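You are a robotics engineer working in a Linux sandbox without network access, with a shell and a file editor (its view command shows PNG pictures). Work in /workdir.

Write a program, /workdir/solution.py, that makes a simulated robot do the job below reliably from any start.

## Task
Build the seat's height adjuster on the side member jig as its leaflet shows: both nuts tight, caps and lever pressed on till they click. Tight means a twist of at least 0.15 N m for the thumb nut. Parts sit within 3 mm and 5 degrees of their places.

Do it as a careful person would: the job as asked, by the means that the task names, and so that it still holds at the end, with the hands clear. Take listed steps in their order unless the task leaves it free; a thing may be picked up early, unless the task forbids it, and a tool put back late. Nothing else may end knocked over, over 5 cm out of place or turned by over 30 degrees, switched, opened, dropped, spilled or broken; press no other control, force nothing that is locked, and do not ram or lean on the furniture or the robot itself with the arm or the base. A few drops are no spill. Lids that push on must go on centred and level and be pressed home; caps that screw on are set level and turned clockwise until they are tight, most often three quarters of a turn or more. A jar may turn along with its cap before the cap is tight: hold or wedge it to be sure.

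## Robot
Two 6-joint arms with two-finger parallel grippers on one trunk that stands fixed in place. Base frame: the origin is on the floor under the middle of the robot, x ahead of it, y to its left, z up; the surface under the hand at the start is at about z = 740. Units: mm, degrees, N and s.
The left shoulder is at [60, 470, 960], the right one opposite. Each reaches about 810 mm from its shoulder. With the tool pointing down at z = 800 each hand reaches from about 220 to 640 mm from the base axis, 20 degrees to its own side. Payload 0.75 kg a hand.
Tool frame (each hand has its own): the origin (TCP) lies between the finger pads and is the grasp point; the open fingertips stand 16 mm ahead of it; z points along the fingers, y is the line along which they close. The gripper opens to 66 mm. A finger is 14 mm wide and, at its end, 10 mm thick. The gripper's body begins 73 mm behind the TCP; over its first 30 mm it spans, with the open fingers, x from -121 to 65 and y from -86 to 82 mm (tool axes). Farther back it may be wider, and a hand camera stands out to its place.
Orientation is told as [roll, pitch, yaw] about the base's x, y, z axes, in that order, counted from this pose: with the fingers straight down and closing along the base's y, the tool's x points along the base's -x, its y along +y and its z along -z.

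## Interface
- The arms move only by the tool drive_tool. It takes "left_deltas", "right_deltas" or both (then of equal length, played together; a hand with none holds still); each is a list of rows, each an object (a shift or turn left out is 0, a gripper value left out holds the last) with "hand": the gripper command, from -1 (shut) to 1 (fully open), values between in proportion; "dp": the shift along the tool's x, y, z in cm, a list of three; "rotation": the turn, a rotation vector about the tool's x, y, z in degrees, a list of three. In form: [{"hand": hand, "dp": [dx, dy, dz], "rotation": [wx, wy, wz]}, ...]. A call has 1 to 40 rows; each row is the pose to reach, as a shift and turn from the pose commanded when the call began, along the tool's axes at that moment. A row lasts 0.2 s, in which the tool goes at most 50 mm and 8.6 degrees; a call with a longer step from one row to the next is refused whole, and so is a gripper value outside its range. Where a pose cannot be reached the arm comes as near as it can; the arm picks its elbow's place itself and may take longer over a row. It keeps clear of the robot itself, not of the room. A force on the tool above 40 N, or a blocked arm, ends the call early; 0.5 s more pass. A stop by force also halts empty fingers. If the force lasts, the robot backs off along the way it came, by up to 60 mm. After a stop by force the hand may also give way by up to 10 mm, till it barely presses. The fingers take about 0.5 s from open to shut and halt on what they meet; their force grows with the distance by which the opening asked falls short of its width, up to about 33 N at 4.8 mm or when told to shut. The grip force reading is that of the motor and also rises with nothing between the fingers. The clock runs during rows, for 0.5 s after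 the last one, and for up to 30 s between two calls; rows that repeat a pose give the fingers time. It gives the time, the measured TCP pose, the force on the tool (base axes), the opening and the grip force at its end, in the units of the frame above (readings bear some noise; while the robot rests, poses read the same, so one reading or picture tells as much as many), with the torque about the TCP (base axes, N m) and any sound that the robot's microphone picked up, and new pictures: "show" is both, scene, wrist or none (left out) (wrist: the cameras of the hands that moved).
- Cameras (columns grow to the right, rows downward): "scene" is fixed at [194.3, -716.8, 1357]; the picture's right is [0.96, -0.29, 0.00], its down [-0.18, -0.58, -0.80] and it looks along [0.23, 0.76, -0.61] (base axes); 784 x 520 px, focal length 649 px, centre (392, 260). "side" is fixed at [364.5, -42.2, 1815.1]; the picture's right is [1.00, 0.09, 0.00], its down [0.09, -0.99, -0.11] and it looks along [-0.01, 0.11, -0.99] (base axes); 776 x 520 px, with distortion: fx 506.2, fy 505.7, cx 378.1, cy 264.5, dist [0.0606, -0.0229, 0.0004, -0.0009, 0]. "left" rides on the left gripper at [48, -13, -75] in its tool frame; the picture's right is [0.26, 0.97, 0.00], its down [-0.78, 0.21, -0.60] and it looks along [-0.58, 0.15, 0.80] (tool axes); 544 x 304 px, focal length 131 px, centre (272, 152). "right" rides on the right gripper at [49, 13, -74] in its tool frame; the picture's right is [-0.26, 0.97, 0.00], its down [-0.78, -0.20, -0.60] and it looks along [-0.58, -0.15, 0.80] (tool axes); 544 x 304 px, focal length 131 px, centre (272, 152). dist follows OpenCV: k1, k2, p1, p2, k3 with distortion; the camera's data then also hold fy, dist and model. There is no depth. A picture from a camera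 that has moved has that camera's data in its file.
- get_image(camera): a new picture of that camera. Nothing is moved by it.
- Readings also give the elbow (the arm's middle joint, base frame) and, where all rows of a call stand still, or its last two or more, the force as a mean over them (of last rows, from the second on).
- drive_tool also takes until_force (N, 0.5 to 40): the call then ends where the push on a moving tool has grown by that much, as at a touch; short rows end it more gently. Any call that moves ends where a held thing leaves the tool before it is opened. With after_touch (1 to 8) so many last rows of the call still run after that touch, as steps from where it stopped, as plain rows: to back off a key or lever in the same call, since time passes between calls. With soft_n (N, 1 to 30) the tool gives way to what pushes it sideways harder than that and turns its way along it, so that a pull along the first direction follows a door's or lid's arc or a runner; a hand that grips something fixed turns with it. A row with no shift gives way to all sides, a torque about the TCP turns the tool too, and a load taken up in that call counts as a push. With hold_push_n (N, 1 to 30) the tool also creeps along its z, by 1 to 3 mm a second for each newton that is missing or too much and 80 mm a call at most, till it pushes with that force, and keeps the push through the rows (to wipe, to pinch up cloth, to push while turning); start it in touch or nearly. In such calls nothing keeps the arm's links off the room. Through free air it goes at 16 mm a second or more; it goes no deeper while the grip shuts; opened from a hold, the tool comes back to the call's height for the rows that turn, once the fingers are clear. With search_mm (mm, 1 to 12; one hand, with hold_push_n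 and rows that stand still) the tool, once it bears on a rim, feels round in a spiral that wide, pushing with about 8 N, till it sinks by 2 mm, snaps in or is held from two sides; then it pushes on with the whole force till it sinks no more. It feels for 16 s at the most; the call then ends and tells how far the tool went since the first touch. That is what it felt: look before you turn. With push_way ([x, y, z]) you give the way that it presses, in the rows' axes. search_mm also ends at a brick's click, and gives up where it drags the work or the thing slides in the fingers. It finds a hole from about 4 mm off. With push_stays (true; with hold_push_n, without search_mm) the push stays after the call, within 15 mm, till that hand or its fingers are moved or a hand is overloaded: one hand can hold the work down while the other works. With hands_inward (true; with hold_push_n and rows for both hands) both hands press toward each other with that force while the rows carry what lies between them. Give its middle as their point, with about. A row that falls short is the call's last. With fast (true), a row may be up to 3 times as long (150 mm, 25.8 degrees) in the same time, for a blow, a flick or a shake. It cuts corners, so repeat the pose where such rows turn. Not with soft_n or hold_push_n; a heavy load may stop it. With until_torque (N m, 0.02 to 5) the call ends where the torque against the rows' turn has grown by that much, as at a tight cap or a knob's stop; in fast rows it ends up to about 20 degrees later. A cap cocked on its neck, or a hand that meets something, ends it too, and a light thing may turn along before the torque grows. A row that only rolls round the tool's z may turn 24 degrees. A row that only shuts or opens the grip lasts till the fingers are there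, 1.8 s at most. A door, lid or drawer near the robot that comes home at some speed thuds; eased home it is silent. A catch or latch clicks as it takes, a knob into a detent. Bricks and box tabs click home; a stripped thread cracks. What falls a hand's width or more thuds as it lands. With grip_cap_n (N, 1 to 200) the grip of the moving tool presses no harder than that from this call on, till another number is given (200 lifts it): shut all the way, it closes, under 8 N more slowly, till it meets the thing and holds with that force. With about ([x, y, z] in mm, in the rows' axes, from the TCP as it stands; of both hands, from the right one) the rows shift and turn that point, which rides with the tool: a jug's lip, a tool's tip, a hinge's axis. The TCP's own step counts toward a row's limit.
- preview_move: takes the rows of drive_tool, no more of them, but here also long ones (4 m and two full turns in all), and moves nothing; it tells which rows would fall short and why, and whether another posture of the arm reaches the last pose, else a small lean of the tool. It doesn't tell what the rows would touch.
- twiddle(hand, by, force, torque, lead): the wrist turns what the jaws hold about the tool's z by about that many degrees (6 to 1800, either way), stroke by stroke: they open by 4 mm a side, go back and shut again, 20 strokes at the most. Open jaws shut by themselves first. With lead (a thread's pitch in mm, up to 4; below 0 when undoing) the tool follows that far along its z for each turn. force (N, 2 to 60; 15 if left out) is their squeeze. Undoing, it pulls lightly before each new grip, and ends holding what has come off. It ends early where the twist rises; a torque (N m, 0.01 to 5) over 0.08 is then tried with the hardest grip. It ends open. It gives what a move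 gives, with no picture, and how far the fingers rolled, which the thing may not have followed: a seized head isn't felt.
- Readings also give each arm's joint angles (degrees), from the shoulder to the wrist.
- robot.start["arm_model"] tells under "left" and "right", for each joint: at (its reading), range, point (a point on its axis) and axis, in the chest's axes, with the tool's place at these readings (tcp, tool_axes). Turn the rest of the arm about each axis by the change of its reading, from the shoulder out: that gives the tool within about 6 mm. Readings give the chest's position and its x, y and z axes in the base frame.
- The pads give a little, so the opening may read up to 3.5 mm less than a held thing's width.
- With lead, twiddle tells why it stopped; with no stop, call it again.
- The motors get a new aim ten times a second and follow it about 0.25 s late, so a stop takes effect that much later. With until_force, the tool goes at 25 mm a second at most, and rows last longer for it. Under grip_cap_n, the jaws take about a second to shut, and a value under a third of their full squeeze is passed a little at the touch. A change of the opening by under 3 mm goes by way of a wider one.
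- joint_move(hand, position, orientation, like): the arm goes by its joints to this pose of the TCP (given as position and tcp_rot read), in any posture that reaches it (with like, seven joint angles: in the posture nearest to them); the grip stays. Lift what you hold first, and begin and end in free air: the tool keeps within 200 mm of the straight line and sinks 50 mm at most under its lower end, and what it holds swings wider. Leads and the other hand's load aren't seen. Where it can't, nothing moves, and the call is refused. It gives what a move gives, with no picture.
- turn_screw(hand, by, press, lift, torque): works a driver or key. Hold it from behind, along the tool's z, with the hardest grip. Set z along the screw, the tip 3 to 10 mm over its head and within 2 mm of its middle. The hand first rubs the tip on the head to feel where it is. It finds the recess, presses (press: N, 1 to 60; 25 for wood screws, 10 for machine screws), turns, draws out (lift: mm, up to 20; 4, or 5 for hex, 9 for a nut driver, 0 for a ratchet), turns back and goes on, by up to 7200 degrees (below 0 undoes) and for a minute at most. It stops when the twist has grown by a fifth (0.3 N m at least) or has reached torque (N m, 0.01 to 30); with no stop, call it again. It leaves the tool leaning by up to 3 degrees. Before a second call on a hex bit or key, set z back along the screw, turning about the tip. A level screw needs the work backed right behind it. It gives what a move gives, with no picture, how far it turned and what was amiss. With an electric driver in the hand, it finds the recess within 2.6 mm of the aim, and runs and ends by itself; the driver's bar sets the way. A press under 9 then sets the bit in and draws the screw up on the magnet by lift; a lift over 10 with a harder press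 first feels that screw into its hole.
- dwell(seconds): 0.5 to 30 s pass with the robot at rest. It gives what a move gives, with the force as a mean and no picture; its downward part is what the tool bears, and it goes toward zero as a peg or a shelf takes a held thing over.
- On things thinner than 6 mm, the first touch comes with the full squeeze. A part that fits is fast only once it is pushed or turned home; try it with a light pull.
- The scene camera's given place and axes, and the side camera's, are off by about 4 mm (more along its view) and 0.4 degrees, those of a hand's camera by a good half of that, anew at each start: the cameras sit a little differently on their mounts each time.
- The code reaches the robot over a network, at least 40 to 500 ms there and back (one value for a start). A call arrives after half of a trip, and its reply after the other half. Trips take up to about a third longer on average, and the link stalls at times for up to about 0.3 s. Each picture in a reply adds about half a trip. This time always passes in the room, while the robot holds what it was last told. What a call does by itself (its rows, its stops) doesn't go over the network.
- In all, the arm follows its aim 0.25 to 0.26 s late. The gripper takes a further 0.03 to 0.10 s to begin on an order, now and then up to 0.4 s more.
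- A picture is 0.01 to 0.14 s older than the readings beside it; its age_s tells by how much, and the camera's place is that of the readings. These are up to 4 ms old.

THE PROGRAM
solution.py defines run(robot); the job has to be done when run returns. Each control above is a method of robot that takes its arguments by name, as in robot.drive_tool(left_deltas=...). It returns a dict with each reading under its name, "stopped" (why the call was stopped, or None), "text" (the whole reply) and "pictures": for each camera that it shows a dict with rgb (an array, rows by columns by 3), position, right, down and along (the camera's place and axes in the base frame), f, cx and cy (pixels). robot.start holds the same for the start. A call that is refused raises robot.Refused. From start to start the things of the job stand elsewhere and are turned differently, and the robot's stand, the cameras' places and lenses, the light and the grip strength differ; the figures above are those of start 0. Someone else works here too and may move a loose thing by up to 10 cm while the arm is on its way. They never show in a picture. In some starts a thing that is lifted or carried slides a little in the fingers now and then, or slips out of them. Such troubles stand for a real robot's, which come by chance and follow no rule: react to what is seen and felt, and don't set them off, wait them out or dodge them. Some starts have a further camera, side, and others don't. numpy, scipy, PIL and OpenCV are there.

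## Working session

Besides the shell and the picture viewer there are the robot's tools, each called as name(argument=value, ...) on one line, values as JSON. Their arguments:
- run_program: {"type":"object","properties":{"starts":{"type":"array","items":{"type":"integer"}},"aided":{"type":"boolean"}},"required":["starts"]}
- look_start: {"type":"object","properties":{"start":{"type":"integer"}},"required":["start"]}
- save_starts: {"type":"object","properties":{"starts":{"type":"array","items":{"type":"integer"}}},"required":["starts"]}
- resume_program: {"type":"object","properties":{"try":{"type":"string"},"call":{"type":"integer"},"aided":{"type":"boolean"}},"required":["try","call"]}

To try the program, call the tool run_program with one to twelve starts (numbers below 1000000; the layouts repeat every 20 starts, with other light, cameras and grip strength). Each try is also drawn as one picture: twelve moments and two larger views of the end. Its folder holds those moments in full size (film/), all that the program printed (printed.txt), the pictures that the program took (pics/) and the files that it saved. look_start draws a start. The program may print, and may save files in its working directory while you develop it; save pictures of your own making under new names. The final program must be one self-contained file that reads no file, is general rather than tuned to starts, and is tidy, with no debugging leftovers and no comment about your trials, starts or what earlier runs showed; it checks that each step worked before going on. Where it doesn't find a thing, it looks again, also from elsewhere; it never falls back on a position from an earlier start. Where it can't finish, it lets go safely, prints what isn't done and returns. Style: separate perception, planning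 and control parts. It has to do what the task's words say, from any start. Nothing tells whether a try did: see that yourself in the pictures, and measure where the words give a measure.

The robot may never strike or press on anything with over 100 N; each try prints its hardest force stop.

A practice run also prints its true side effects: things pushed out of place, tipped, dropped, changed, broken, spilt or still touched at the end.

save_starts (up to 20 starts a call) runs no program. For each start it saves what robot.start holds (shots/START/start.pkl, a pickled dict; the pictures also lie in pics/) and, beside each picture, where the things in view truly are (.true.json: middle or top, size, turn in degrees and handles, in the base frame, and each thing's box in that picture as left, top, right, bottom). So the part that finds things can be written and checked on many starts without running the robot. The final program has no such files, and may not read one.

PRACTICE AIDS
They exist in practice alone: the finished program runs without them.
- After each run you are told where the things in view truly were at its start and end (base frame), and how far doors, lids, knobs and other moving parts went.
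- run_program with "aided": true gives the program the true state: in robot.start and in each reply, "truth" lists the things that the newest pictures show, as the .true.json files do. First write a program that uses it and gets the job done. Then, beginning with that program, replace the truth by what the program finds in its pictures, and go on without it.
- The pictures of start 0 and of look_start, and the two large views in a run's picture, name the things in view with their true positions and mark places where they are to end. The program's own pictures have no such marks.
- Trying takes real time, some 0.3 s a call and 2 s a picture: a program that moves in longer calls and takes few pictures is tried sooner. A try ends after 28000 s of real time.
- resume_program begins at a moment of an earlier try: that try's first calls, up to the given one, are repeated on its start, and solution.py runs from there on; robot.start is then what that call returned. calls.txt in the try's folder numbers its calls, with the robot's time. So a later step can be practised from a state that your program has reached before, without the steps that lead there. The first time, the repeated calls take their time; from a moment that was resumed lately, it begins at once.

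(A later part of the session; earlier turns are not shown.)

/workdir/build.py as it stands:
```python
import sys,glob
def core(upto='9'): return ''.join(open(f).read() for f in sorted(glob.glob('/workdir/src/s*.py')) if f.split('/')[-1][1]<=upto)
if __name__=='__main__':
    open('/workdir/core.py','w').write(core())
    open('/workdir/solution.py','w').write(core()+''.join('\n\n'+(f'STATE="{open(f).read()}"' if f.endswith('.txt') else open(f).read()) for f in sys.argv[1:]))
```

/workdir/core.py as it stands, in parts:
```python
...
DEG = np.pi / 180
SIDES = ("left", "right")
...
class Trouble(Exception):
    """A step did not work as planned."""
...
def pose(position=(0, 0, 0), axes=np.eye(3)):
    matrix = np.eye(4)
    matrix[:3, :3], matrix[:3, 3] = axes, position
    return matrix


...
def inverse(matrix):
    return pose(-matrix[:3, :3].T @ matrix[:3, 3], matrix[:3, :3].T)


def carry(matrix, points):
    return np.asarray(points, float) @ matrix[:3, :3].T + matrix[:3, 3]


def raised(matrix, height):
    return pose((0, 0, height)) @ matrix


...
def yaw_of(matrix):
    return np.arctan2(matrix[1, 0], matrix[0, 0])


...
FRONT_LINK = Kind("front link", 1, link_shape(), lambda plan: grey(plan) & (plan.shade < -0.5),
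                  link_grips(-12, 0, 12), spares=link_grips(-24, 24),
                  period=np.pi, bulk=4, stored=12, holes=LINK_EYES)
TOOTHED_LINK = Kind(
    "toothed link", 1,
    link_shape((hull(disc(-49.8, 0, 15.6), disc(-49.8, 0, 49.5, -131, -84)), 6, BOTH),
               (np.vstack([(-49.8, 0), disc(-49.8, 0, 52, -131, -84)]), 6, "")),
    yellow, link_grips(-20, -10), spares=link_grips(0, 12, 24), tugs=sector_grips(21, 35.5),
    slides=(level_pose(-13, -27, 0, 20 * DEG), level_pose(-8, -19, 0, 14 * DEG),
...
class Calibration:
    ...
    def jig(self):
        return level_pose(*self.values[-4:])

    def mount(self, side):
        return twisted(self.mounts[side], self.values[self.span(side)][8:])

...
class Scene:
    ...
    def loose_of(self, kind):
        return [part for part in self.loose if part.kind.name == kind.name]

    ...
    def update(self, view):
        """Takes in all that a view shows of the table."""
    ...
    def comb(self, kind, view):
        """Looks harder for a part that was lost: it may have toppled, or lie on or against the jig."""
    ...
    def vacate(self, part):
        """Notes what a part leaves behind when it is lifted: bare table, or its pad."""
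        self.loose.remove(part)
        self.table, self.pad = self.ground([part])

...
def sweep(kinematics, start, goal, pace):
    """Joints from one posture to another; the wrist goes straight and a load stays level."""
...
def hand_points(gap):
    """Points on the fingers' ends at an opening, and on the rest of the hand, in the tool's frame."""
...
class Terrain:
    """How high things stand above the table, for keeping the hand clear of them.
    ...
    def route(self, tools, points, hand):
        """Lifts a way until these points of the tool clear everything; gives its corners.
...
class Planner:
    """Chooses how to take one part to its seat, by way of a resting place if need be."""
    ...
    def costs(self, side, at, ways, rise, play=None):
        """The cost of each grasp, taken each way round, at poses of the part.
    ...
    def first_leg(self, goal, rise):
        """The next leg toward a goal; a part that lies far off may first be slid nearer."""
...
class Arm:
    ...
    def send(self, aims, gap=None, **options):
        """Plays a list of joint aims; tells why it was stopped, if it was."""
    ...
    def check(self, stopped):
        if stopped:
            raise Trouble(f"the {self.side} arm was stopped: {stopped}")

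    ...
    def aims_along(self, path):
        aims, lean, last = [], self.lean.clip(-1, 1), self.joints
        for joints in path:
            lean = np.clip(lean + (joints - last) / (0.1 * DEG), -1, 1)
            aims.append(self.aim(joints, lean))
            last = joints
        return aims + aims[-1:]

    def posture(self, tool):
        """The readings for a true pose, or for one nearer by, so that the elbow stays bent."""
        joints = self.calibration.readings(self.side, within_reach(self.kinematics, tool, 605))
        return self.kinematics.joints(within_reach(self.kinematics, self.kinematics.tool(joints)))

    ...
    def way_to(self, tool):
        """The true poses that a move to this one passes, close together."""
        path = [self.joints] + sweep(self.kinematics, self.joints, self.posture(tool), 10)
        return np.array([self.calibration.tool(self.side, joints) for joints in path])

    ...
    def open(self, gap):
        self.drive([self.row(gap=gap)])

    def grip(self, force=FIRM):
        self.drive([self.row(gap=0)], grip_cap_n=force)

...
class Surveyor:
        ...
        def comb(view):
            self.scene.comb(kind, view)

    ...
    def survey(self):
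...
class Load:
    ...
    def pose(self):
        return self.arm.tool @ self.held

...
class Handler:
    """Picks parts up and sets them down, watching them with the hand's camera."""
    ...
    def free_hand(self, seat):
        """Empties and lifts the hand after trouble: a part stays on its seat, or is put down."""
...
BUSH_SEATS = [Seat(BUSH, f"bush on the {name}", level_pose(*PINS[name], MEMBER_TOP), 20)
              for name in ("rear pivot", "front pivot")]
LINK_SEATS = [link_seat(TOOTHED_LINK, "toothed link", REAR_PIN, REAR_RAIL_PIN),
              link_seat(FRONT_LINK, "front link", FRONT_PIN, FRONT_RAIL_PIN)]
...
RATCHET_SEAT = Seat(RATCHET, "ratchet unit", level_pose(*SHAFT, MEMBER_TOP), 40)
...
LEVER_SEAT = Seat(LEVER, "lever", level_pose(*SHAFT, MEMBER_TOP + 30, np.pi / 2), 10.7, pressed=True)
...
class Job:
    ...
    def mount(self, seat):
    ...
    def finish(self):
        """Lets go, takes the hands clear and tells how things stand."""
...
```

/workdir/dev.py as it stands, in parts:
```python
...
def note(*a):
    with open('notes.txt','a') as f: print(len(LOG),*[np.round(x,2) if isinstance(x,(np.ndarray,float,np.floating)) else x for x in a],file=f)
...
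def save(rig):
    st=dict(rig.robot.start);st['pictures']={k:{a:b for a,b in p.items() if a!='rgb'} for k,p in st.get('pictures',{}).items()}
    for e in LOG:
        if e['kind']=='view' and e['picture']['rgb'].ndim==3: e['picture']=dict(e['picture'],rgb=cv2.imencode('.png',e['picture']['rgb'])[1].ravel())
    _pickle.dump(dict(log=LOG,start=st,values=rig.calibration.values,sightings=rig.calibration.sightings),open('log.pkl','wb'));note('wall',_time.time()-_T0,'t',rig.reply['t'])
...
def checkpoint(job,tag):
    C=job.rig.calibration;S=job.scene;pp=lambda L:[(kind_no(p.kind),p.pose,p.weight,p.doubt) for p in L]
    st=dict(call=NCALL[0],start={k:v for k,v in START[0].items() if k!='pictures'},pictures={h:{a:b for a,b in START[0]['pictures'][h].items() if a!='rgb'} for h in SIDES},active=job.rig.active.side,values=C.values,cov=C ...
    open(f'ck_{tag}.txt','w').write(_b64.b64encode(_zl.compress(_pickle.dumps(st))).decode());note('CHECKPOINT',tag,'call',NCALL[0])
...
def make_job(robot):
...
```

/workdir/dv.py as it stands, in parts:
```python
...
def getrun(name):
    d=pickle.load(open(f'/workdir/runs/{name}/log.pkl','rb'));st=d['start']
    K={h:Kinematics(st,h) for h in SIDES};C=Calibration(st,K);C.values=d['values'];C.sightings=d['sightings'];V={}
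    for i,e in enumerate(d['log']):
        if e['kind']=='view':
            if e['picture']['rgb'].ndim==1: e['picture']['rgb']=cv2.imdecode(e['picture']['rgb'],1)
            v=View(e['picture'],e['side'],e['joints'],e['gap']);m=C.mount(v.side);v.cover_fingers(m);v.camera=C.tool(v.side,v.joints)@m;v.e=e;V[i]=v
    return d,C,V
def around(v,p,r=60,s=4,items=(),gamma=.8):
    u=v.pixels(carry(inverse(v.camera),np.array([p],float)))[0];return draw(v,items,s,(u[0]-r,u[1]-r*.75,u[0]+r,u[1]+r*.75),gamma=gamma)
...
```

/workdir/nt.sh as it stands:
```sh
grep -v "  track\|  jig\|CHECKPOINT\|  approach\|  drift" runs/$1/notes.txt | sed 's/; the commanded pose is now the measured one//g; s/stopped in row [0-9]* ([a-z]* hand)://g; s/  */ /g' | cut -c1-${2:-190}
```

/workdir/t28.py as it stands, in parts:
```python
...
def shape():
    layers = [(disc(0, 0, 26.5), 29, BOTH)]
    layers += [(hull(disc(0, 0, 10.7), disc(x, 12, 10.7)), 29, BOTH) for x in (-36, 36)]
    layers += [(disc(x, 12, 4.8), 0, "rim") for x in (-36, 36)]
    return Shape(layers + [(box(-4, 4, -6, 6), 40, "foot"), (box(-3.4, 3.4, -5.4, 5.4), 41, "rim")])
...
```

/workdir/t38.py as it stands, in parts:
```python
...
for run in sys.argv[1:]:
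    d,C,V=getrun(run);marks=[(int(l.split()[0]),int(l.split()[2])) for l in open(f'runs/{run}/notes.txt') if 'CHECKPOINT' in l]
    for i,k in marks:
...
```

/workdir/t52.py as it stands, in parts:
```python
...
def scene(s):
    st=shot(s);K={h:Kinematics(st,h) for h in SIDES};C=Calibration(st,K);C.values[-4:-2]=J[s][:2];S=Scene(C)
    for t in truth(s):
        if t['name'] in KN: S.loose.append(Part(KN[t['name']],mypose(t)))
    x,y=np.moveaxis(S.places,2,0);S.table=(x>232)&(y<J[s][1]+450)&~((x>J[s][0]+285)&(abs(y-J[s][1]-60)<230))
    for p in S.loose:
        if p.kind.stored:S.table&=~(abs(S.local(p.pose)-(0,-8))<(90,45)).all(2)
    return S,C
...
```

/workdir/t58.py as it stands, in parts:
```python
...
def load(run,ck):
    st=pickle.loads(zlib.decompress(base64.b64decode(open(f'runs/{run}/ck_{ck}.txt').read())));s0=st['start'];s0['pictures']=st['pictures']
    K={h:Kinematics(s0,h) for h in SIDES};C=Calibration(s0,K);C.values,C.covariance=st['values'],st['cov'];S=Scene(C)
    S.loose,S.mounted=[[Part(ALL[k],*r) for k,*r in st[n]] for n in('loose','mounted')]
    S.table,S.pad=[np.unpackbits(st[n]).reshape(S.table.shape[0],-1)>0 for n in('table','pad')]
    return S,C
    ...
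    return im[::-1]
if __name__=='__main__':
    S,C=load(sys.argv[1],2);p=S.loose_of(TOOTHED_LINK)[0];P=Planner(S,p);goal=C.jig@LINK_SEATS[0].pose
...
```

```bash
cd /workdir && cat > x17.py <<'EOF'
_carry=Handler.carry_over;DROPPED={};_rng=[None]
def _dropping(self,load,hover):
    k=load.part.kind
    if k.large and DROPPED.get(k.name,0)<1:
        DROPPED[k.name]=DROPPED.get(k.name,0)+1;arm=load.arm
        underside=carry(load.held,k.shape.points*(1,1,0)-(0,0,k.sag));points=np.vstack([underside,*hand_points(arm.gap)])
        corners=Terrain(self.scene).route(arm.way_to(raised(hover,8)),points,arm.kinematics.hand)
        path=[arm.joints]
        for t in (corners[0],*corners,hover): path+=sweep(arm.kinematics,path[-1],arm.posture(t),26)
        n=int(len(path)*_rng[0].uniform(.25,.95));arm.check(arm.send(arm.aims_along(path[1:n+1])[:-1]))
        note('DROP',k.name,n,len(path),(inverse(self.rig.calibration.jig)@load.pose)[:3,3])
        arm.open(min(66,arm.gap+5));arm.grip();raise Trouble('dropped on purpose')
    return _carry(self,load,hover)
Handler.carry_over=_dropping
def run(robot):
    job=make_job(robot);_rng[0]=np.random.default_rng(int(abs(robot.start['left_position'][0]*1000+robot.start['right_wrist_force'][0]*77)))
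    job.to_do=[*BUSH_SEATS,*LINK_SEATS,RATCHET_SEAT,LEVER_SEAT]
    try:
        if 'STATE' not in globals(): job.surveyor.survey()
        del job.to_do[:len(job.scene.mounted)]
        while job.to_do:
            checkpoint(job,len(job.scene.mounted))
            try: job.mount(job.to_do[0])
            except Trouble as t:
                note('GAVE UP',t);print('GAVE UP',t)
                with suppress(Trouble): job.handler.free_hand(job.to_do[0])
                if job.to_do[0] is RATCHET_SEAT: break
            job.to_do.pop(0)
    finally:
        save(job.rig)
    job.finish()
EOF
python3 build.py dev.py x17.py
```

```text
(no output)
```

run_program(starts=[423,416,420,422,425,428,429,431,433,437])

```text
start 423: the program ran to its end; ended at 1276 s after 457 calls; force stops 3, the hardest at 40 N; side effects: none; picture: runs/038_start423/film.png
truly, at the start (base frame, mm): pivot bush middle [301.0, 160.0, 745.0], turned -123.0 degrees; pivot bush middle [540.0, 305.0, 745.0], turned 58.0 degrees; front link middle [591.0, 198.0, 755.0], turned -92.0 degrees; toothed link middle [581.0, 19.0, 755.0], turned -92.0 degrees; ratchet unit middle [591.0, -206.0, 760.0], turned -105.0 degrees; retaining cap middle [432.0, 283.0, 747.0], turned 2.0 degrees; retaining cap middle [409.0, 227.0, 747.0], turned -66.0 degrees; retaining cap middle [489.0, 212.0, 747.0], turned -87.0 degrees; retaining cap middle [361.0, 172.0, 747.0], turned -148.0 degrees; thumb nut middle [407.0, -356.0, 748.0], turned 166.0 degrees; thumb nut middle [318.0, -416.0, 748.0], turned 131.0 degrees; height lever middle [601.0, -323.0, 748.0], turned -172.0 degrees; hub cap middle [369.0, -309.0, 747.0], turned -3.0 degrees; link pad middle [586.0, 101.0, 746.0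], turned -92.0 degrees
truly, at the end (base frame, mm): pivot bush middle [450.0, -124.0, 771.0], turned -144.0 degrees; pivot bush middle [450.0, 75.0, 771.0], turned -70.0 degrees; front link middle [402.0, 61.0, 771.0], turned 18.0 degrees; toothed link middle [500.0, 44.0, 754.0], turned -84.0 degrees; ratchet unit middle [536.0, -156.0, 767.0], turned -155.0 degrees; retaining cap middle [432.0, 283.0, 747.0], turned 2.0 degrees; retaining cap middle [409.0, 227.0, 747.0], turned -66.0 degrees; retaining cap middle [489.0, 212.0, 747.0], turned -87.0 degrees; retaining cap middle [361.0, 172.0, 747.0], turned -148.0 degrees; thumb nut middle [407.0, -356.0, 748.0], turned 166.0 degrees; thumb nut middle [318.0, -416.0, 748.0], turned 131.0 degrees; height lever middle [601.0, -323.0, 748.0], turned -172.0 degrees; hub cap middle [369.0, -309.0, 747.0], turned -3.0 degrees; knurled nut middle [595.0, -520.0, 748.0], turned 90.0 degrees; gearbox cover middle [599.0, -610.0, 748.0], turned -90.0 degrees; gear middle [430.0, -780.0, 754.0], turned 90.0 degrees
bush on the front pivot: the pivot bush is not where it was
bush on the front pivot: something has come in the way of the pivot bush
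toothed link: dropped on purpose
toothed link: the toothed link is not where it was
toothed link: the toothed link is not where it was
toothed link: the toothed link is not where it was
toothed link: the left arm was stopped: stopped in row 6 (left hand): the force on the tool passed its limit at 40 N (the readings are from after the stop); the commanded pose is now the measured one
toothed link: the left arm was stopped: stopped in row 6 (left hand): the force on the tool passed its limit at 40 N (the readings are from after the stop); the commanded pose is now the measured one
toothed link: the left arm was stopped: stopped in row 5 (left hand): the held thing left the tool; the commanded pose is now the measured one
toothed link: the left arm was stopped: stopped in row 7 (left hand): the held thing left the tool; the commanded pose is now the measured one
toothed link: the toothed link is not where it was
toothed link: the left arm was stopped: stopped in row 5 (left hand): the held thing left the tool; the commanded pose is now the measured one
toothed link: the left arm was stopped: stopped in row 5 (left hand): the held thing left the tool; the commanded pose is now the measured one
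toothed link: the left arm was stopped: stopped in row 6 (left hand): the force on the tool passed its limit at 40 N (the readings are from after the stop); the commanded pose is now the measured one
toothed link: the left arm was stopped: stopped in row 4 (left hand): the held thing left the tool; the commanded pose is now the measured one
GAVE UP the toothed link was given up
front link: dropped on purpose
ratchet unit: dropped on purpose
GAVE UP a ratchet unit is missing
Not done: ratchet unit, lever

start 416: the program ran to its end; ended at 1377 s after 994 calls; force stops 0; side effects: none; picture: runs/038_start416/film.png
truly, at the start (base frame, mm): pivot bush middle [315.0, 124.0, 745.0], turned 29.0 degrees; pivot bush middle [308.0, 202.0, 745.0], turned 135.0 degrees; front link middle [574.0, 269.0, 755.0], turned -83.0 degrees; toothed link middle [595.0, 91.0, 755.0], turned -83.0 degrees; ratchet unit middle [580.0, -197.0, 760.0], turned 114.0 degrees; retaining cap middle [435.0, 223.0, 747.0], turned 93.0 degrees; retaining cap middle [413.0, 326.0, 747.0], turned 114.0 degrees; retaining cap middle [326.0, 291.0, 747.0], turned -45.0 degrees; retaining cap middle [364.0, 240.0, 747.0], turned 119.0 degrees; thumb nut middle [293.0, -55.0, 748.0], turned -10.0 degrees; thumb nut middle [308.0, -217.0, 748.0], turned 110.0 degrees; height lever middle [439.0, -327.0, 748.0], turned -89.0 degrees; hub cap middle [344.0, -333.0, 747.0], turned 29.0 degrees; link pad middle [586.0, 173.0, 746.0], turned -83.0 degrees
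truly, at the end (base frame, mm): pivot bush middle [450.0, 125.0, 771.0], turned -18.0 degrees; pivot bush middle [450.0, -75.0, 771.0], turned 1.0 degrees; front link middle [435.0, 141.0, 770.0], turned 30.0 degrees; toothed link middle [493.0, -60.0, 769.0], turned -72.0 degrees; ratchet unit middle [450.0, -8.0, 792.0], turned -89.0 degrees; retaining cap middle [435.0, 223.0, 747.0], turned 93.0 degrees; retaining cap middle [413.0, 326.0, 747.0], turned 114.0 degrees; retaining cap middle [326.0, 291.0, 747.0], turned -45.0 degrees; retaining cap middle [364.0, 240.0, 747.0], turned 119.0 degrees; thumb nut middle [293.0, -55.0, 748.0], turned -10.0 degrees; thumb nut middle [308.0, -217.0, 748.0], turned 110.0 degrees; height lever middle [439.0, -327.0, 748.0], turned -89.0 degrees; hub cap middle [344.0, -333.0, 747.0], turned 29.0 degrees; knurled nut middle [595.0, -470.0, 748.0], turned 90.0 degrees; gearbox cover middle [599.0, -560.0, 748.0], turned -90.0 degrees; gear middle [430.0, -730.0, 754.0], turned 90.0 degrees
toothed link: dropped on purpose
toothed link: no grasp takes the toothed link to its place
toothed link: no grasp takes the toothed link to its place
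toothed link: no grasp takes the toothed link to its place
toothed link: no grasp takes the toothed link to its place
toothed link: no grasp takes the toothed link to its place
toothed link: no grasp takes the toothed link to its place
toothed link: no grasp takes the toothed link to its place
toothed link: no grasp takes the toothed link to its place
toothed link: no grasp takes the toothed link to its place
toothed link: no grasp takes the toothed link to its place
toothed link: no grasp takes the toothed link to its place
GAVE UP the toothed link was given up
front link: dropped on purpose
front link: no grasp takes the front link to its place
front link: no grasp takes the front link to its place
front link: no grasp takes the front link to its place
front link: no grasp takes the front link to its place
front link: no grasp takes the front link to its place
front link: no grasp takes the front link to its place
front link: no grasp takes the front link to its place
front link: no grasp takes the front link to its place
front link: no grasp takes the front link to its place
front link: no grasp takes the front link to its place
front link: no grasp takes the front link to its place
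GAVE UP the front link was given up
ratchet unit: dropped on purpose
ratchet unit: the right arm was stopped: stopped (right hand): the held thing left the tool; the commanded pose is now the measured one
GAVE UP the ratchet unit was given up
Not done: ratchet unit, lever

start 420: the program ran to its end; ended at 747 s after 368 calls; force stops 0; side effects: none; picture: runs/038_start420/film.png
truly, at the start (base frame, mm): pivot bush middle [364.0, 300.0, 745.0], turned 172.0 degrees; pivot bush middle [306.0, 289.0, 745.0], turned -123.0 degrees; front link middle [505.0, 277.0, 755.0], turned -79.0 degrees; toothed link middle [537.0, 100.0, 755.0], turned -79.0 degrees; ratchet unit middle [524.0, -85.0, 760.0], turned -94.0 degrees; retaining cap middle [277.0, 397.0, 747.0], turned 39.0 degrees; retaining cap middle [333.0, 370.0, 747.0], turned -93.0 degrees; retaining cap middle [380.0, 247.0, 747.0], turned 2.0 degrees; retaining cap middle [255.0, 311.0, 747.0], turned -93.0 degrees; thumb nut middle [398.0, -147.0, 748.0], turned -121.0 degrees; thumb nut middle [355.0, -314.0, 748.0], turned 51.0 degrees; height lever middle [569.0, -170.0, 748.0], turned -13.0 degrees; hub cap middle [317.0, -188.0, 747.0], turned -75.0 degrees; link pad middle [523.0, 182.0, 746.0], turned -79.0 degrees; height adjuster leaflet middle [725.0, 135.0, 873.0], turned -90.0 degrees
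truly, at the end (base frame, mm): pivot bush middle [400.0, 175.0, 771.0], turned 121.0 degrees; pivot bush middle [400.0, -25.0, 771.0], turned -24.0 degrees; front link middle [353.0, 161.0, 771.0], turned 18.0 degrees; toothed link middle [356.0, -19.0, 771.0], turned -162.0 degrees; ratchet unit middle [400.0, 42.0, 786.0], turned -89.0 degrees; retaining cap middle [277.0, 397.0, 747.0], turned 39.0 degrees; retaining cap middle [333.0, 370.0, 747.0], turned -93.0 degrees; retaining cap middle [391.0, 280.0, 747.0], turned -41.0 degrees; retaining cap middle [255.0, 311.0, 747.0], turned -93.0 degrees; thumb nut middle [398.0, -147.0, 748.0], turned -121.0 degrees; thumb nut middle [355.0, -314.0, 748.0], turned 51.0 degrees; height lever middle [399.0, 96.0, 804.0], turned -90.0 degrees; hub cap middle [317.0, -188.0, 747.0], turned -75.0 degrees; knurled nut middle [545.0, -420.0, 748.0], turned 90.0 degrees; gear middle [380.0, -680.0, 754.0], turned 90.0 degrees; gearbox cover middle [549.0, -510.0, 748.0], turned -90.0 degrees
bush on the rear pivot: the pivot bush is not where it was
toothed link: dropped on purpose
front link: dropped on purpose
front link: something has come in the way of the front link
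ratchet unit: dropped on purpose
ratchet unit: the ratchet unit does not lie as it seemed to
lever: dropped on purpose
The height adjuster is built.

start 422: the program ran to its end; ended at 749 s after 353 calls; force stops 0; side effects: none; picture: runs/038_start422/film.png
truly, at the start (base frame, mm): pivot bush middle [639.0, 308.0, 745.0], turned -111.0 degrees; pivot bush middle [267.0, 270.0, 745.0], turned 139.0 degrees; front link middle [538.0, 272.0, 755.0], turned -90.0 degrees; toothed link middle [537.0, 92.0, 755.0], turned -90.0 degrees; ratchet unit middle [542.0, -84.0, 760.0], turned 7.0 degrees; retaining cap middle [403.0, 280.0, 747.0], turned 60.0 degrees; retaining cap middle [258.0, 26.0, 747.0], turned -112.0 degrees; retaining cap middle [266.0, 175.0, 747.0], turned -132.0 degrees; retaining cap middle [351.0, 262.0, 747.0], turned 70.0 degrees; thumb nut middle [286.0, -142.0, 748.0], turned -43.0 degrees; thumb nut middle [544.0, -193.0, 748.0], turned 106.0 degrees; height lever middle [443.0, -189.0, 748.0], turned 108.0 degrees; hub cap middle [310.0, -223.0, 747.0], turned 135.0 degrees; link pad middle [538.0, 175.0, 746.0], turned -90.0 degrees; knurled nut middle [545.0, -420.0, 748.0], turned 90.0 degrees; height adjuster leaflet middle [740.0, 1.0, 873.0], turned -86.0 degrees
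truly, at the end (base frame, mm): pivot bush middle [400.0, -25.0, 771.0], turned -159.0 degrees; pivot bush middle [401.0, 175.0, 771.0], turned 112.0 degrees; front link middle [353.0, 160.0, 771.0], turned 18.0 degrees; toothed link middle [356.0, -19.0, 771.0], turned -163.0 degrees; ratchet unit middle [479.0, 15.0, 766.0], turned -34.0 degrees; retaining cap middle [403.0, 280.0, 747.0], turned 60.0 degrees; retaining cap middle [258.0, 26.0, 747.0], turned -112.0 degrees; retaining cap middle [351.0, 262.0, 747.0], turned 70.0 degrees; thumb nut middle [286.0, -142.0, 748.0], turned -43.0 degrees; thumb nut middle [544.0, -193.0, 748.0], turned 106.0 degrees; height lever middle [443.0, -189.0, 748.0], turned 108.0 degrees; hub cap middle [310.0, -223.0, 747.0], turned 135.0 degrees; gear middle [380.0, -680.0, 754.0], turned 90.0 degrees; knurled nut middle [545.0, -420.0, 748.0], turned 90.0 degrees; gearbox cover middle [549.0, -510.0, 748.0], turned -90.0 degrees; stripped gear middle [456.0, -680.0, 754.0], turned 90.0 degrees
toothed link: dropped on purpose
front link: dropped on purpose
ratchet unit: dropped on purpose
GAVE UP a ratchet unit is missing
Not done: ratchet unit, lever

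start 425: the program ran to its end; ended at 747 s after 349 calls; force stops 0; side effects: none; picture: runs/038_start425/film.png
truly, at the start (base frame, mm): pivot bush middle [377.0, 397.0, 745.0], turned 61.0 degrees; pivot bush middle [452.0, 272.0, 745.0], turned 166.0 degrees; front link middle [555.0, 260.0, 755.0], turned -95.0 degrees; toothed link middle [537.0, 81.0, 755.0], turned -95.0 degrees; ratchet unit middle [539.0, -109.0, 760.0], turned -40.0 degrees; retaining cap middle [453.0, 321.0, 747.0], turned -50.0 degrees; retaining cap middle [284.0, 323.0, 747.0], turned -119.0 degrees; retaining cap middle [343.0, 326.0, 747.0], turned -172.0 degrees; retaining cap middle [578.0, 389.0, 747.0], turned 31.0 degrees; thumb nut middle [546.0, -220.0, 748.0], turned 19.0 degrees; thumb nut middle [249.0, -18.0, 748.0], turned 154.0 degrees; height lever middle [425.0, -218.0, 748.0], turned -82.0 degrees; hub cap middle [302.0, -122.0, 747.0], turned -103.0 degrees; link pad middle [546.0, 163.0, 746.0], turned -95.0 degrees; height adjuster leaflet middle [739.0, 60.0, 873.0], turned -93.0 degrees
truly, at the end (base frame, mm): pivot bush middle [400.0, 176.0, 771.0], turned 24.0 degrees; pivot bush middle [400.0, -24.0, 771.0], turned -176.0 degrees; front link middle [352.0, 161.0, 771.0], turned 18.0 degrees; toothed link middle [356.0, -18.0, 771.0], turned -162.0 degrees; ratchet unit middle [402.0, 26.0, 800.0], turned -89.0 degrees; retaining cap middle [453.0, 321.0, 747.0], turned -50.0 degrees; retaining cap middle [284.0, 323.0, 747.0], turned -119.0 degrees; retaining cap middle [343.0, 326.0, 747.0], turned -172.0 degrees; retaining cap middle [578.0, 389.0, 747.0], turned 31.0 degrees; thumb nut middle [546.0, -220.0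, 748.0], turned 19.0 degrees; thumb nut middle [249.0, -18.0, 748.0], turned 154.0 degrees; height lever middle [425.0, -218.0, 748.0], turned -82.0 degrees; hub cap middle [302.0, -122.0, 747.0], turned -103.0 degrees; knurled nut middle [545.0, -420.0, 748.0], turned 90.0 degrees; gearbox cover middle [549.0, -510.0, 748.0], turned -90.0 degrees; gear middle [380.0, -680.0, 754.0], turned 90.0 degrees
toothed link: dropped on purpose
front link: dropped on purpose
ratchet unit: the ratchet unit is not where it was
ratchet unit: dropped on purpose
GAVE UP a ratchet unit is missing
Not done: ratchet unit, lever

start 428: the program ran to its end; ended at 1243 s after 765 calls; force stops 1, the hardest at 40 N; side effects: none; picture: runs/038_start428/film.png
truly, at the start (base frame, mm): pivot bush middle [268.0, 173.0, 745.0], turned -138.0 degrees; pivot bush middle [244.0, -2.0, 745.0], turned -178.0 degrees; front link middle [558.0, 315.0, 755.0], turned -93.0 degrees; toothed link middle [546.0, 135.0, 755.0], turned -93.0 degrees; ratchet unit middle [568.0, -54.0, 760.0], turned -92.0 degrees; retaining cap middle [328.0, 249.0, 747.0], turned -145.0 degrees; retaining cap middle [444.0, 278.0, 747.0], turned -75.0 degrees; retaining cap middle [384.0, 325.0, 747.0], turned 2.0 degrees; retaining cap middle [304.0, 367.0, 747.0], turned 45.0 degrees; thumb nut middle [330.0, -156.0, 748.0], turned -161.0 degrees; thumb nut middle [292.0, -276.0, 748.0], turned 133.0 degrees; height lever middle [478.0, -162.0, 748.0], turned 158.0 degrees; hub cap middle [475.0, -310.0, 747.0], turned -55.0 degrees; link pad middle [552.0, 218.0, 746.0], turned -93.0 degrees; height adjuster leaflet middle [740.0, 105.0, 873.0], turned -88.0 degrees; knurled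 nut middle [545.0, -420.0, 748.0], turned 90.0 degrees
truly, at the end (base frame, mm): pivot bush middle [400.0, 176.0, 771.0], turned 173.0 degrees; pivot bush middle [400.0, -26.0, 771.0], turned 18.0 degrees; front link middle [353.0, 160.0, 771.0], turned 18.0 degrees; toothed link middle [413.0, -10.0, 769.0], turned -92.0 degrees; ratchet unit middle [401.0, 42.0, 792.0], turned -90.0 degrees; retaining cap middle [328.0, 249.0, 747.0], turned -145.0 degrees; retaining cap middle [444.0, 278.0, 747.0], turned -75.0 degrees; retaining cap middle [384.0, 325.0, 747.0], turned 2.0 degrees; retaining cap middle [304.0, 367.0, 747.0], turned 45.0 degrees; thumb nut middle [330.0, -156.0, 748.0], turned -161.0 degrees; thumb nut middle [292.0, -276.0, 748.0], turned 133.0 degrees; height lever middle [478.0, -162.0, 748.0], turned 158.0 degrees; hub cap middle [475.0, -310.0, 747.0], turned -55.0 degrees; knurled nut middle [545.0, -420.0, 748.0], turned 90.0 degrees; gearbox cover middle [549.0, -510.0, 748.0], turned -90.0 degrees; gear middle [380.0, -680.0, 754.0], turned 90.0 degrees
toothed link: dropped on purpose
toothed link: no grasp takes the toothed link to its place
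toothed link: no grasp takes the toothed link to its place
toothed link: no grasp takes the toothed link to its place
toothed link: no grasp takes the toothed link to its place
toothed link: no grasp takes the toothed link to its place
toothed link: no grasp takes the toothed link to its place
toothed link: no grasp takes the toothed link to its place
toothed link: no grasp takes the toothed link to its place
toothed link: no grasp takes the toothed link to its place
toothed link: no grasp takes the toothed link to its place
toothed link: no grasp takes the toothed link to its place
GAVE UP the toothed link was given up
front link: the left arm was stopped: stopped in row 14 (left hand): the held thing left the tool; the commanded pose is now the measured one
ratchet unit: the right arm was stopped: stopped in row 7 (right hand): the force on the tool passed its limit at 40 N (the readings are from after the stop); the commanded pose is now the measured one
GAVE UP the ratchet unit was given up
Not done: ratchet unit, lever

start 429: the program ran to its end; ended at 596 s after 327 calls; force stops 0; side effects: none; picture: runs/038_start429/film.png
truly, at the start (base frame, mm): pivot bush middle [245.0, -257.0, 745.0], turned 71.0 degrees; pivot bush middle [421.0, 58.0, 745.0], turned 179.0 degrees; front link middle [555.0, 72.0, 755.0], turned -90.0 degrees; toothed link middle [553.0, -108.0, 755.0], turned -90.0 degrees; ratchet unit middle [549.0, -259.0, 760.0], turned -76.0 degrees; retaining cap middle [348.0, 200.0, 747.0], turned -77.0 degrees; retaining cap middle [357.0, 67.0, 747.0], turned 4.0 degrees; retaining cap middle [257.0, -152.0, 747.0], turned -65.0 degrees; retaining cap middle [399.0, 157.0, 747.0], turned 35.0 degrees;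 thumb nut middle [270.0, -376.0, 748.0], turned 8.0 degrees; thumb nut middle [324.0, -325.0, 748.0], turned 20.0 degrees; height lever middle [503.0, -390.0, 748.0], turned 32.0 degrees; hub cap middle [363.0, -432.0, 747.0], turned 175.0 degrees; link pad middle [554.0, -25.0, 746.0], turned -90.0 degrees; knurled nut middle [545.0, -620.0, 748.0], turned 90.0 degrees
truly, at the end (base frame, mm): pivot bush middle [400.0, -225.0, 771.0], turned 106.0 degrees; pivot bush middle [400.0, -25.0, 771.0], turned 155.0 degrees; front link middle [352.0, -40.0, 771.0], turned 18.0 degrees; toothed link middle [357.0, -219.0, 771.0], turned -163.0 degrees; ratchet unit middle [400.0, -158.0, 786.0], turned -90.0 degrees; retaining cap middle [348.0, 200.0, 747.0], turned -77.0 degrees; retaining cap middle [357.0, 67.0, 747.0], turned 4.0 degrees; retaining cap middle [257.0, -152.0, 747.0], turned -65.0 degrees; retaining cap middle [399.0, 157.0, 747.0], turned 35.0 degrees; thumb nut middle [270.0, -376.0, 748.0], turned 8.0 degrees; thumb nut middle [324.0, -325.0, 748.0], turned 20.0 degrees; height lever middle [400.0, -104.0, 804.0], turned -90.0 degrees; hub cap middle [363.0, -432.0, 747.0], turned 175.0 degrees; knurled nut middle [545.0, -620.0, 748.0], turned 90.0 degrees; orange work shirt middle [517.0, 680.0, 742.0]; gearbox cover middle [549.0, -710.0, 748.0], turned -90.0 degrees
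toothed link: dropped on purpose
front link: dropped on purpose
ratchet unit: dropped on purpose
lever: dropped on purpose
lever: the height lever is not where it was
lever: the height lever is not where it was
lever: the height lever is not where it was
lever: the height lever does not lie as it seemed to
The height adjuster is built.

start 431: the program ran to its end; ended at 830 s after 416 calls; force stops 1, the hardest at 40 N; side effects: none; picture: runs/038_start431/film.png
truly, at the start (base frame, mm): pivot bush middle [455.0, 285.0, 745.0], turned 113.0 degrees; pivot bush middle [455.0, 376.0, 745.0], turned 131.0 degrees; front link middle [582.0, 338.0, 755.0], turned -87.0 degrees; toothed link middle [590.0, 159.0, 755.0], turned -87.0 degrees; ratchet unit middle [619.0, -21.0, 760.0], turned -89.0 degrees; retaining cap middle [530.0, 450.0, 747.0], turned 63.0 degrees; retaining cap middle [392.0, 301.0, 747.0], turned 87.0 degrees; retaining cap middle [301.0, 83.0, 747.0], turned -127.0 degrees; retaining cap middle [398.0, 383.0, 747.0], turned -29.0 degrees; thumb nut middle [473.0, -184.0, 748.0], turned -34.0 degrees; thumb nut middle [352.0, -86.0, 748.0], turned 78.0 degrees; height lever middle [555.0, -108.0, 748.0], turned -8.0 degrees; hub cap middle [394.0, -117.0, 747.0], turned -87.0 degrees
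truly, at the end (base frame, mm): pivot bush middle [450.0, 25.0, 771.0], turned 157.0 degrees; pivot bush middle [450.0, 225.0, 771.0], turned 112.0 degrees; front link middle [402.0, 210.0, 771.0], turned 17.0 degrees; toothed link middle [406.0, 32.0, 771.0], turned -162.0 degrees; ratchet unit middle [450.0, 91.0, 786.0], turned -90.0 degrees; retaining cap middle [530.0, 450.0, 747.0], turned 63.0 degrees; retaining cap middle [392.0, 301.0, 747.0], turned 87.0 degrees; retaining cap middle [301.0, 83.0, 747.0], turned -127.0 degrees; retaining cap middle [398.0, 383.0, 747.0], turned -29.0 degrees; thumb nut middle [473.0, -184.0, 748.0], turned -34.0 degrees; thumb nut middle [352.0, -86.0, 748.0], turned 78.0 degrees; height lever middle [452.0, 145.0, 795.0], turned -92.0 degrees; hub cap middle [394.0, -117.0, 747.0], turned -87.0 degrees; gear middle [430.0, -630.0, 754.0], turned 90.0 degrees; stripped gear middle [506.0, -630.0, 754.0], turned 90.0 degrees; gearbox cover middle [599.0, -460.0, 748.0], turned -90.0 degrees
toothed link: dropped on purpose
front link: dropped on purpose
ratchet unit: the right arm was stopped: stopped in row 11 (right hand): the force on the tool passed its limit at 40 N (the readings are from after the stop); the commanded pose is now the measured one
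lever: dropped on purpose
GAVE UP a height lever is missing
The height adjuster is built.

start 433: the program ran to its end; ended at 1177 s after 797 calls; force stops 0; side effects: none; picture: runs/038_start433/film.png
truly, at the start (base frame, mm): pivot bush middle [314.0, 354.0, 745.0], turned -126.0 degrees; pivot bush middle [430.0, 306.0, 745.0], turned -75.0 degrees; front link middle [559.0, 309.0, 755.0], turned -96.0 degrees; toothed link middle [540.0, 131.0, 755.0], turned -96.0 degrees; ratchet unit middle [542.0, -28.0, 760.0], turned -109.0 degrees; retaining cap middle [356.0, 263.0, 747.0], turned -170.0 degrees; retaining cap middle [290.0, 267.0, 747.0], turned -116.0 degrees; retaining cap middle [407.0, 354.0, 747.0], turned 11.0 degrees; retaining cap middle [257.0, 147.0, 747.0], turned 116.0 degrees; thumb nut middle [564.0, -173.0, 748.0], turned -100.0 degrees; thumb nut middle [445.0, -270.0, 748.0], turned -132.0 degrees; height lever middle [477.0, -124.0, 748.0], turned 0.0 degrees; hub cap middle [352.0, -248.0, 747.0], turned -20.0 degrees; link pad middle [549.0, 213.0, 746.0], turned -96.0 degrees; height adjuster leaflet middle [741.0, 86.0, 873.0], turned -93.0 degrees
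truly, at the end (base frame, mm): pivot bush middle [400.0, -25.0, 771.0], turned 86.0 degrees; pivot bush middle [400.0, 175.0, 771.0], turned -39.0 degrees; front link middle [352.0, 160.0, 771.0], turned 17.0 degrees; toothed link middle [373.0, 19.0, 769.0], turned -142.0 degrees; ratchet unit middle [401.0, 41.0, 792.0], turned -90.0 degrees; retaining cap middle [357.0, 282.0, 747.0], turned -174.0 degrees; retaining cap middle [290.0, 267.0, 747.0], turned -116.0 degrees; retaining cap middle [407.0, 354.0, 747.0], turned 11.0 degrees; retaining cap middle [257.0, 147.0, 747.0], turned 116.0 degrees; thumb nut middle [564.0, -173.0, 748.0], turned -100.0 degrees; thumb nut middle [445.0, -270.0, 748.0], turned -132.0 degrees; height lever middle [477.0, -124.0, 748.0], turned 0.0 degrees; hub cap middle [352.0, -248.0, 747.0], turned -20.0 degrees; gear middle [380.0, -680.0, 754.0], turned 90.0 degrees; gearbox cover middle [549.0, -510.0, 748.0], turned -90.0 degrees; knurled nut middle [545.0, -420.0, 748.0], turned 90.0 degrees
bush on the rear pivot: the pivot bush is not where it was
toothed link: dropped on purpose
toothed link: no grasp takes the toothed link to its place
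toothed link: no grasp takes the toothed link to its place
toothed link: no grasp takes the toothed link to its place
toothed link: no grasp takes the toothed link to its place
toothed link: no grasp takes the toothed link to its place
toothed link: no grasp takes the toothed link to its place
toothed link: no grasp takes the toothed link to its place
toothed link: no grasp takes the toothed link to its place
toothed link: no grasp takes the toothed link to its place
toothed link: no grasp takes the toothed link to its place
toothed link: no grasp takes the toothed link to its place
GAVE UP the toothed link was given up
front link: dropped on purpose
ratchet unit: dropped on purpose
GAVE UP the ratchet unit was given up
Not done: ratchet unit, lever

start 437: the program ran to its end; ended at 979 s after 452 calls; force stops 0; side effects: none; picture: runs/038_start437/film.png
truly, at the start (base frame, mm): pivot bush middle [289.0, 163.0, 745.0], turned 85.0 degrees; pivot bush middle [293.0, 115.0, 745.0], turned 91.0 degrees; front link middle [558.0, 79.0, 755.0], turned -88.0 degrees; toothed link middle [563.0, -100.0, 755.0], turned -88.0 degrees; ratchet unit middle [563.0, -257.0, 760.0], turned -106.0 degrees; retaining cap middle [387.0, 143.0, 747.0], turned 87.0 degrees; retaining cap middle [408.0, 73.0, 747.0], turned 39.0 degrees; retaining cap middle [462.0, 91.0, 747.0], turned 42.0 degrees; retaining cap middle [581.0, 192.0, 747.0], turned -82.0 degrees; thumb nut middle [263.0, -71.0, 748.0], turned -159.0 degrees; thumb nut middle [453.0, -511.0, 748.0], turned -69.0 degrees; height lever middle [498.0, -416.0, 748.0], turned -43.0 degrees; hub cap middle [288.0, -340.0, 747.0], turned -61.0 degrees; link pad middle [561.0, -18.0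, 746.0], turned -88.0 degrees
truly, at the end (base frame, mm): pivot bush middle [400.0, -25.0, 771.0], turned 132.0 degrees; pivot bush middle [400.0, -225.0, 771.0], turned -157.0 degrees; front link middle [457.0, -6.0, 753.0], turned -49.0 degrees; toothed link middle [357.0, -219.0, 771.0], turned -163.0 degrees; ratchet unit middle [494.0, -294.0, 760.0], turned 79.0 degrees; retaining cap middle [387.0, 143.0, 747.0], turned 87.0 degrees; retaining cap middle [408.0, 73.0, 747.0], turned 39.0 degrees; retaining cap middle [462.0, 91.0, 747.0], turned 42.0 degrees; retaining cap middle [581.0, 192.0, 747.0], turned -82.0 degrees; thumb nut middle [263.0, -71.0, 748.0], turned -159.0 degrees; thumb nut middle [453.0, -511.0, 748.0], turned -69.0 degrees; height lever middle [498.0, -416.0, 748.0], turned -43.0 degrees; hub cap middle [288.0, -340.0, 747.0], turned -61.0 degrees; knurled nut middle [545.0, -620.0, 748.0], turned 90.0 degrees; orange work shirt middle [517.0, 680.0, 742.0]; gearbox cover middle [549.0, -710.0, 748.0], turned -90.0 degrees
toothed link: dropped on purpose
front link: dropped on purpose
front link: no grasp takes the front link to its place
front link: no grasp takes the front link to its place
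front link: no grasp takes the front link to its place
front link: no grasp takes the front link to its place
front link: no grasp takes the front link to its place
front link: no grasp takes the front link to its place
front link: no grasp takes the front link to its place
front link: no grasp takes the front link to its place
front link: no grasp takes the front link to its place
front link: no grasp takes the front link to its place
front link: no grasp takes the front link to its place
GAVE UP the front link was given up
ratchet unit: dropped on purpose
ratchet unit: the fingers missed the ratchet unit
ratchet unit: the fingers missed the ratchet unit
ratchet unit: the ratchet unit is not where it was
ratchet unit: the ratchet unit is not where it was
ratchet unit: the ratchet unit is not where it was
ratchet unit: the fingers missed the ratchet unit
ratchet unit: the fingers missed the ratchet unit
ratchet unit: the ratchet unit is not where it was
ratchet unit: the ratchet unit is not where it was
ratchet unit: the fingers missed the ratchet unit
ratchet unit: the fingers missed the ratchet unit
GAVE UP the ratchet unit was given up
Not done: ratchet unit, lever
```

```bash
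cd /workdir && cat t60.py; for r in runs/03[4-8]*; do sh nt.sh ${r#runs/} 400 | awk -v r=${r#runs/} '/ cost /{k=$0} / route /{rt=$0} /TROUBLE.*left the tool/{ if (prev ~ / route /) print r, substr(k,1,60), "|", substr(rt,1,120), "|", $NF} {prev=$0}'; done; grep -h "DROP" runs/038*/notes.txt | head -50
```

```text
import glob,sys,re,collections
N=collections.Counter();D=collections.defaultdict(list)
for f in sorted(glob.glob('runs/02[4-9]*')+glob.glob('runs/03*')+glob.glob('runs/04*')):
    try: L=open(f+'/notes.txt').read().split('\n')
    except: continue
    key=None
    for i,l in enumerate(L):
        if ' cost ' in l:
            w=re.search(r' w ([\d.]+)',l);key=(l.split()[1],w and w.group(1));new=True
        if ' route ' in l and key and new: N[key]+=1;new=False
        if 'left the tool' in l and key and 'TROUBLE' in l:
            prev=[m for m in L[:i] if not m.split()[1] in('drift',)][-1].split()[1]
            D[key].append(f[5:8]+'_'+f[14:]+':'+prev[:3])
for k in sorted(N,key=str): print(k,N[k],len(D[k]),D[k])
034_start400 311 ratchet unit right cost 4.85 tilt 24.0 False [520.85 -82 | 322 route [522. -83. 52.] [471. -30. 89.] [428. 13. 106.] [397. 45. 106.] | 497.8
034_start400 336 ratchet unit right cost 4.87 tilt 24.0 False [515.9 -86. | 344 route [518. -86. 52.] [468. -32. 91.] [421. 19. 107.] [397. 45. 107.] | 533.3
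034_start403 129 toothed link left cost 10.02 tilt 30.0 True [579.42 20.1 | 143 route [582. 67. 28.] [522. 23. 76.] [464. -5. 76.] | 269.5
034_start403 149 toothed link left cost 11.01 tilt 24.0 True [513.46 -6.2 | 165 route [526. 40. 74.] [520. 34. 81.] [464. -5. 83.] | 300.5
034_start403 171 toothed link left cost 13.21 tilt 15.0 True [510.52 -5.7 | 179 route [521. 39. 73.] [514. 34. 80.] [464. 10. 81.] | 324.9
034_start406 121 toothed link left cost 9.51 tilt 15.0 True [558.19 88.32 | 129 route [554. 134. 26.] [513. 103. 44.] [476. 76. 76.] [467. 70. 81.] [417. 32. 79.] | 282.1
034_start413 284 nut on the far stud right cost 7.22 tilt 0.0 True [ 446. | 296 route [ 445. -266. 28.] [ 358. -107. 37.] [338. -70. 67.] [308. -15. 67.] [306. -12. 64.] | 498.4
034_start415 93 toothed link left cost 12.37 tilt 35.0 True [599.39 39.11 | 107 route [607. 83. 28.] [547. 38. 63.] [528. 24. 80.] [494. 0. 83.] [467. -20. 82.] | 216.9
034_start415 113 toothed link left cost 11.57 tilt 24.0 True [548.04 18.4 | 121 route [550. 65. 42.] [515. 49. 79.] [470. 40. 79.] | 244.0
034_start415 166 toothed link left cost 20.04 tilt 10.64 True [525.18 17. | 175 route [527. 65. 58.] [510. 65. 79.] [470. 56. 79.] | 394.2
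034_start415 181 toothed link left cost 14.54 tilt 9.0 True [525.25 42.66 | 189 route [520. 89. 57.] [507. 74. 78.] [468. 43. 78.] | 419.6
036_start416 243 toothed link left cost 15.42 tilt 12.0 True [430.8 25.88 | 251 route [452. 31. 65.] [450. 30. 66.] | 465.1
036_start419 121 toothed link left cost 12.98 tilt 24.0 True [524.45 7.51 | 133 route [538. 21. 28.] [513. 9. 42.] [454. -17. 82.] [411. -37. 82.] | 289.4
037_start416 199 front link left cost 0.2 tilt 3.0 False [568.58 268.35 7 | 208 route [569. 269. 24.] [462. 168. 47.] [446. 154. 60.] [398. 111. 61.] | 348.3
037_start424 707 lever right cost 0.66 tilt 0.0 False [ 468.87 -500.27 73 | 715 route [ 474. -498. 26.] [ 463. -371. 41.] [ 461. -337. 65.] [ 457. -279. 86.] [ 449. -161. 86.] | 1237.0
037_start427 101 toothed link left cost 7.18 tilt 6.0 False [571.34 164.2 | 115 route [585. 181. 25.] [523. 117. 71.] [515. 109. 79.] [434. 32. 79.] [419. 18. 64.] | 256.2
037_start434 99 toothed link left cost 19.25 tilt 35.0 True [585.29 91.53 | 117 route [598. 105. 28.] [551. 37. 48.] [524. -1. 80.] [484. -55. 80.] | 242.3
038_start423 205 toothed link left cost 54.92 tilt 25.22 True [535.73 11. | 217 route [513. 38. 71.] [502. 31. 78.] [433. -8. 80.] [422. -14. 80.] | 492.7
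038_start423 231 toothed link left cost 22.38 tilt 25.22 True [500.37 21. | 240 route [514. 33. 72.] [508. 29. 77.] [465. 1. 79.] | 575.6
038_start423 278 toothed link left cost 20.47 tilt 30.24 True [495.64 26. | 289 route [511. 34. 83.] [465. 0. 83.] | 745.4
038_start423 304 toothed link left cost 25.8 tilt 30.95 True [497.08 28.1 | 312 route [513. 28. 77.] [482. 4. 82.] [465. -10. 82.] | 827.1
038_start423 326 toothed link left cost 24.56 tilt 24.0 True [497.83 29.4 | 335 route [511. 54. 75.] [501. 43. 83.] [464. 2. 82.] | 910.8
107 DROP toothed link 14 20 [ 83.72 -56.61  73.  ]
150 DROP front link 28 34 [  5.31 123.32  60.59]
202 DROP ratchet unit 23 43 [ 111.71 -105.26   47.08]
102 DROP toothed link 9 18 [118.75 -28.24  67.12]
210 DROP front link 22 32 [ 29.36 135.63  57.32]
260 DROP ratchet unit 8 20 [ 118.18 -115.2    42.55]
315 DROP height lever 15 34 [ 146.47 -102.02   37.71]
113 DROP toothed link 4 17 [179.66  15.95  25.69]
203 DROP front link 21 37 [ 57.38 146.69  52.58]
260 DROP ratchet unit 32 41 [ 74.69 -32.36  80.81]
146 DROP toothed link 9 15 [78.25 32.32 73.17]
350 DROP front link 35 38 [-13.61 102.28  61.13]
368 DROP ratchet unit 11 22 [ 93.58 -88.49  52.72]
136 DROP toothed link 4 16 [151.48  15.2   41.23]
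189 DROP front link 26 36 [ 23.46 119.95  58.72]
236 DROP ratchet unit 25 29 [ 32.75 -25.35  82.2 ]
97 DROP toothed link 15 19 [ 60.88 -82.64  74.15]
95 DROP toothed link 7 29 [168.17  -0.21  30.09]
145 DROP front link 27 41 [ 88.05 125.28  52.71]
200 DROP ratchet unit 4 19 [ 176.96 -118.78   27.21]
240 DROP height lever 28 41 [ 111.22 -115.4    86.96]
115 DROP toothed link 27 29 [-17.89 -98.84  61.95]
141 DROP front link 33 36 [-14.83 102.21  61.85]
244 DROP height lever 19 35 [ 83.32 -51.6   66.41]
110 DROP toothed link 16 24 [ 25.27 -59.58  75.51]
161 DROP front link 29 36 [ 15.6  126.54  60.03]
212 DROP ratchet unit 5 17 [160.22 -86.98  31.85]
128 DROP toothed link 20 28 [ 31.15 -77.13  78.89]
201 DROP front link 27 41 [ 88.02 123.37  57.59]
245 DROP ratchet unit 9 18 [115.42 -71.8   56.52]
```

```bash
cd /workdir && cat > t68.py <<'EOF'
# replay the search after a drop: t68 RUN CK KIND
from t58 import *
import core,time
def replay(run,ck,k,quiet=True):
    core.note=(lambda *a:None) if quiet else print
    d,C0,V=getrun(run);S,C=load(run,ck);C.values=C0.values;N=open(f'runs/{run}/notes.txt').read().split('\n')
    i0=[int(l.split()[0]) for l in N if ' DROP '+k.name in l][0];i1=[int(l.split()[0]) for l in N if l and int(l.split()[0])>i0+5 and(' cost ' in l or 'TROUBLE' in l or 'GAVE' in l)][0]
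    S.vacate(S.loose_of(k)[0]);vs=[i for i in V if i0<i<=i1]
    for i in vs[:7]: S.update(V[i])
    if not S.loose_of(k):
        for i in vs[:7]: S.comb(k,V[i])
    return S,C,V,vs
if __name__=='__main__':
  ims=[]
  for run,ck,k in(('038_start416',2,TOOTHED_LINK),('038_start416',2,FRONT_LINK),('038_start428',2,TOOTHED_LINK),('038_start433',2,TOOTHED_LINK),('038_start437',3,FRONT_LINK),('038_start423',2,TOOTHED_LINK)):
    S,C,V,vs=replay(run,ck,k);p=S.loose_of(k)[0];v=V[vs[-1]];seat=LINK_SEATS[k is FRONT_LINK];goal=C.jig@seat.pose;P=Planner(S,p)
    print(run,k.name,(inverse(C.jig)@p.pose)[:3,3],'yaw',yaw_of(p.pose)/DEG,p.pose[2,:2]/DEG,p.weight,[(P.costs(s,p.pose,P.ways,15).min().round(1),P.costs(s,p.pose,P.ways,15,15).min().round(1),P.costs(s,goal,P.spins,22,8).min().round(1)) for s in SIDES],P.first_leg(goal,22.7).cost)
    ims.append(cv2.resize(around(v,p.middle,80,3,[(k.shape,inverse(v.camera)@p.pose)]),(420,315)))
  cv2.imwrite('v/a.png',np.vstack([np.hstack(ims[:3]),np.hstack(ims[3:])]))
EOF
python3 t68.py | sed 's/np.float64//g'
```

```text
Traceback (most recent call last):
  File "/workdir/t68.py", line 16, in <module>
    S,C,V,vs=replay(run,ck,k);p=S.loose_of(k)[0];v=V[vs[-1]];seat=LINK_SEATS[k is FRONT_LINK];goal=C.jig@seat.pose;P=Planner(S,p)
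             ~~~~~~^^^^^^^^^^
  File "/workdir/t68.py", line 8, in replay
    S.vacate(S.loose_of(k)[0]);vs=[i for i in V if i0<i<=i1]
             ~~~~~~~~~~~~~^^^
IndexError: list index out of range
```

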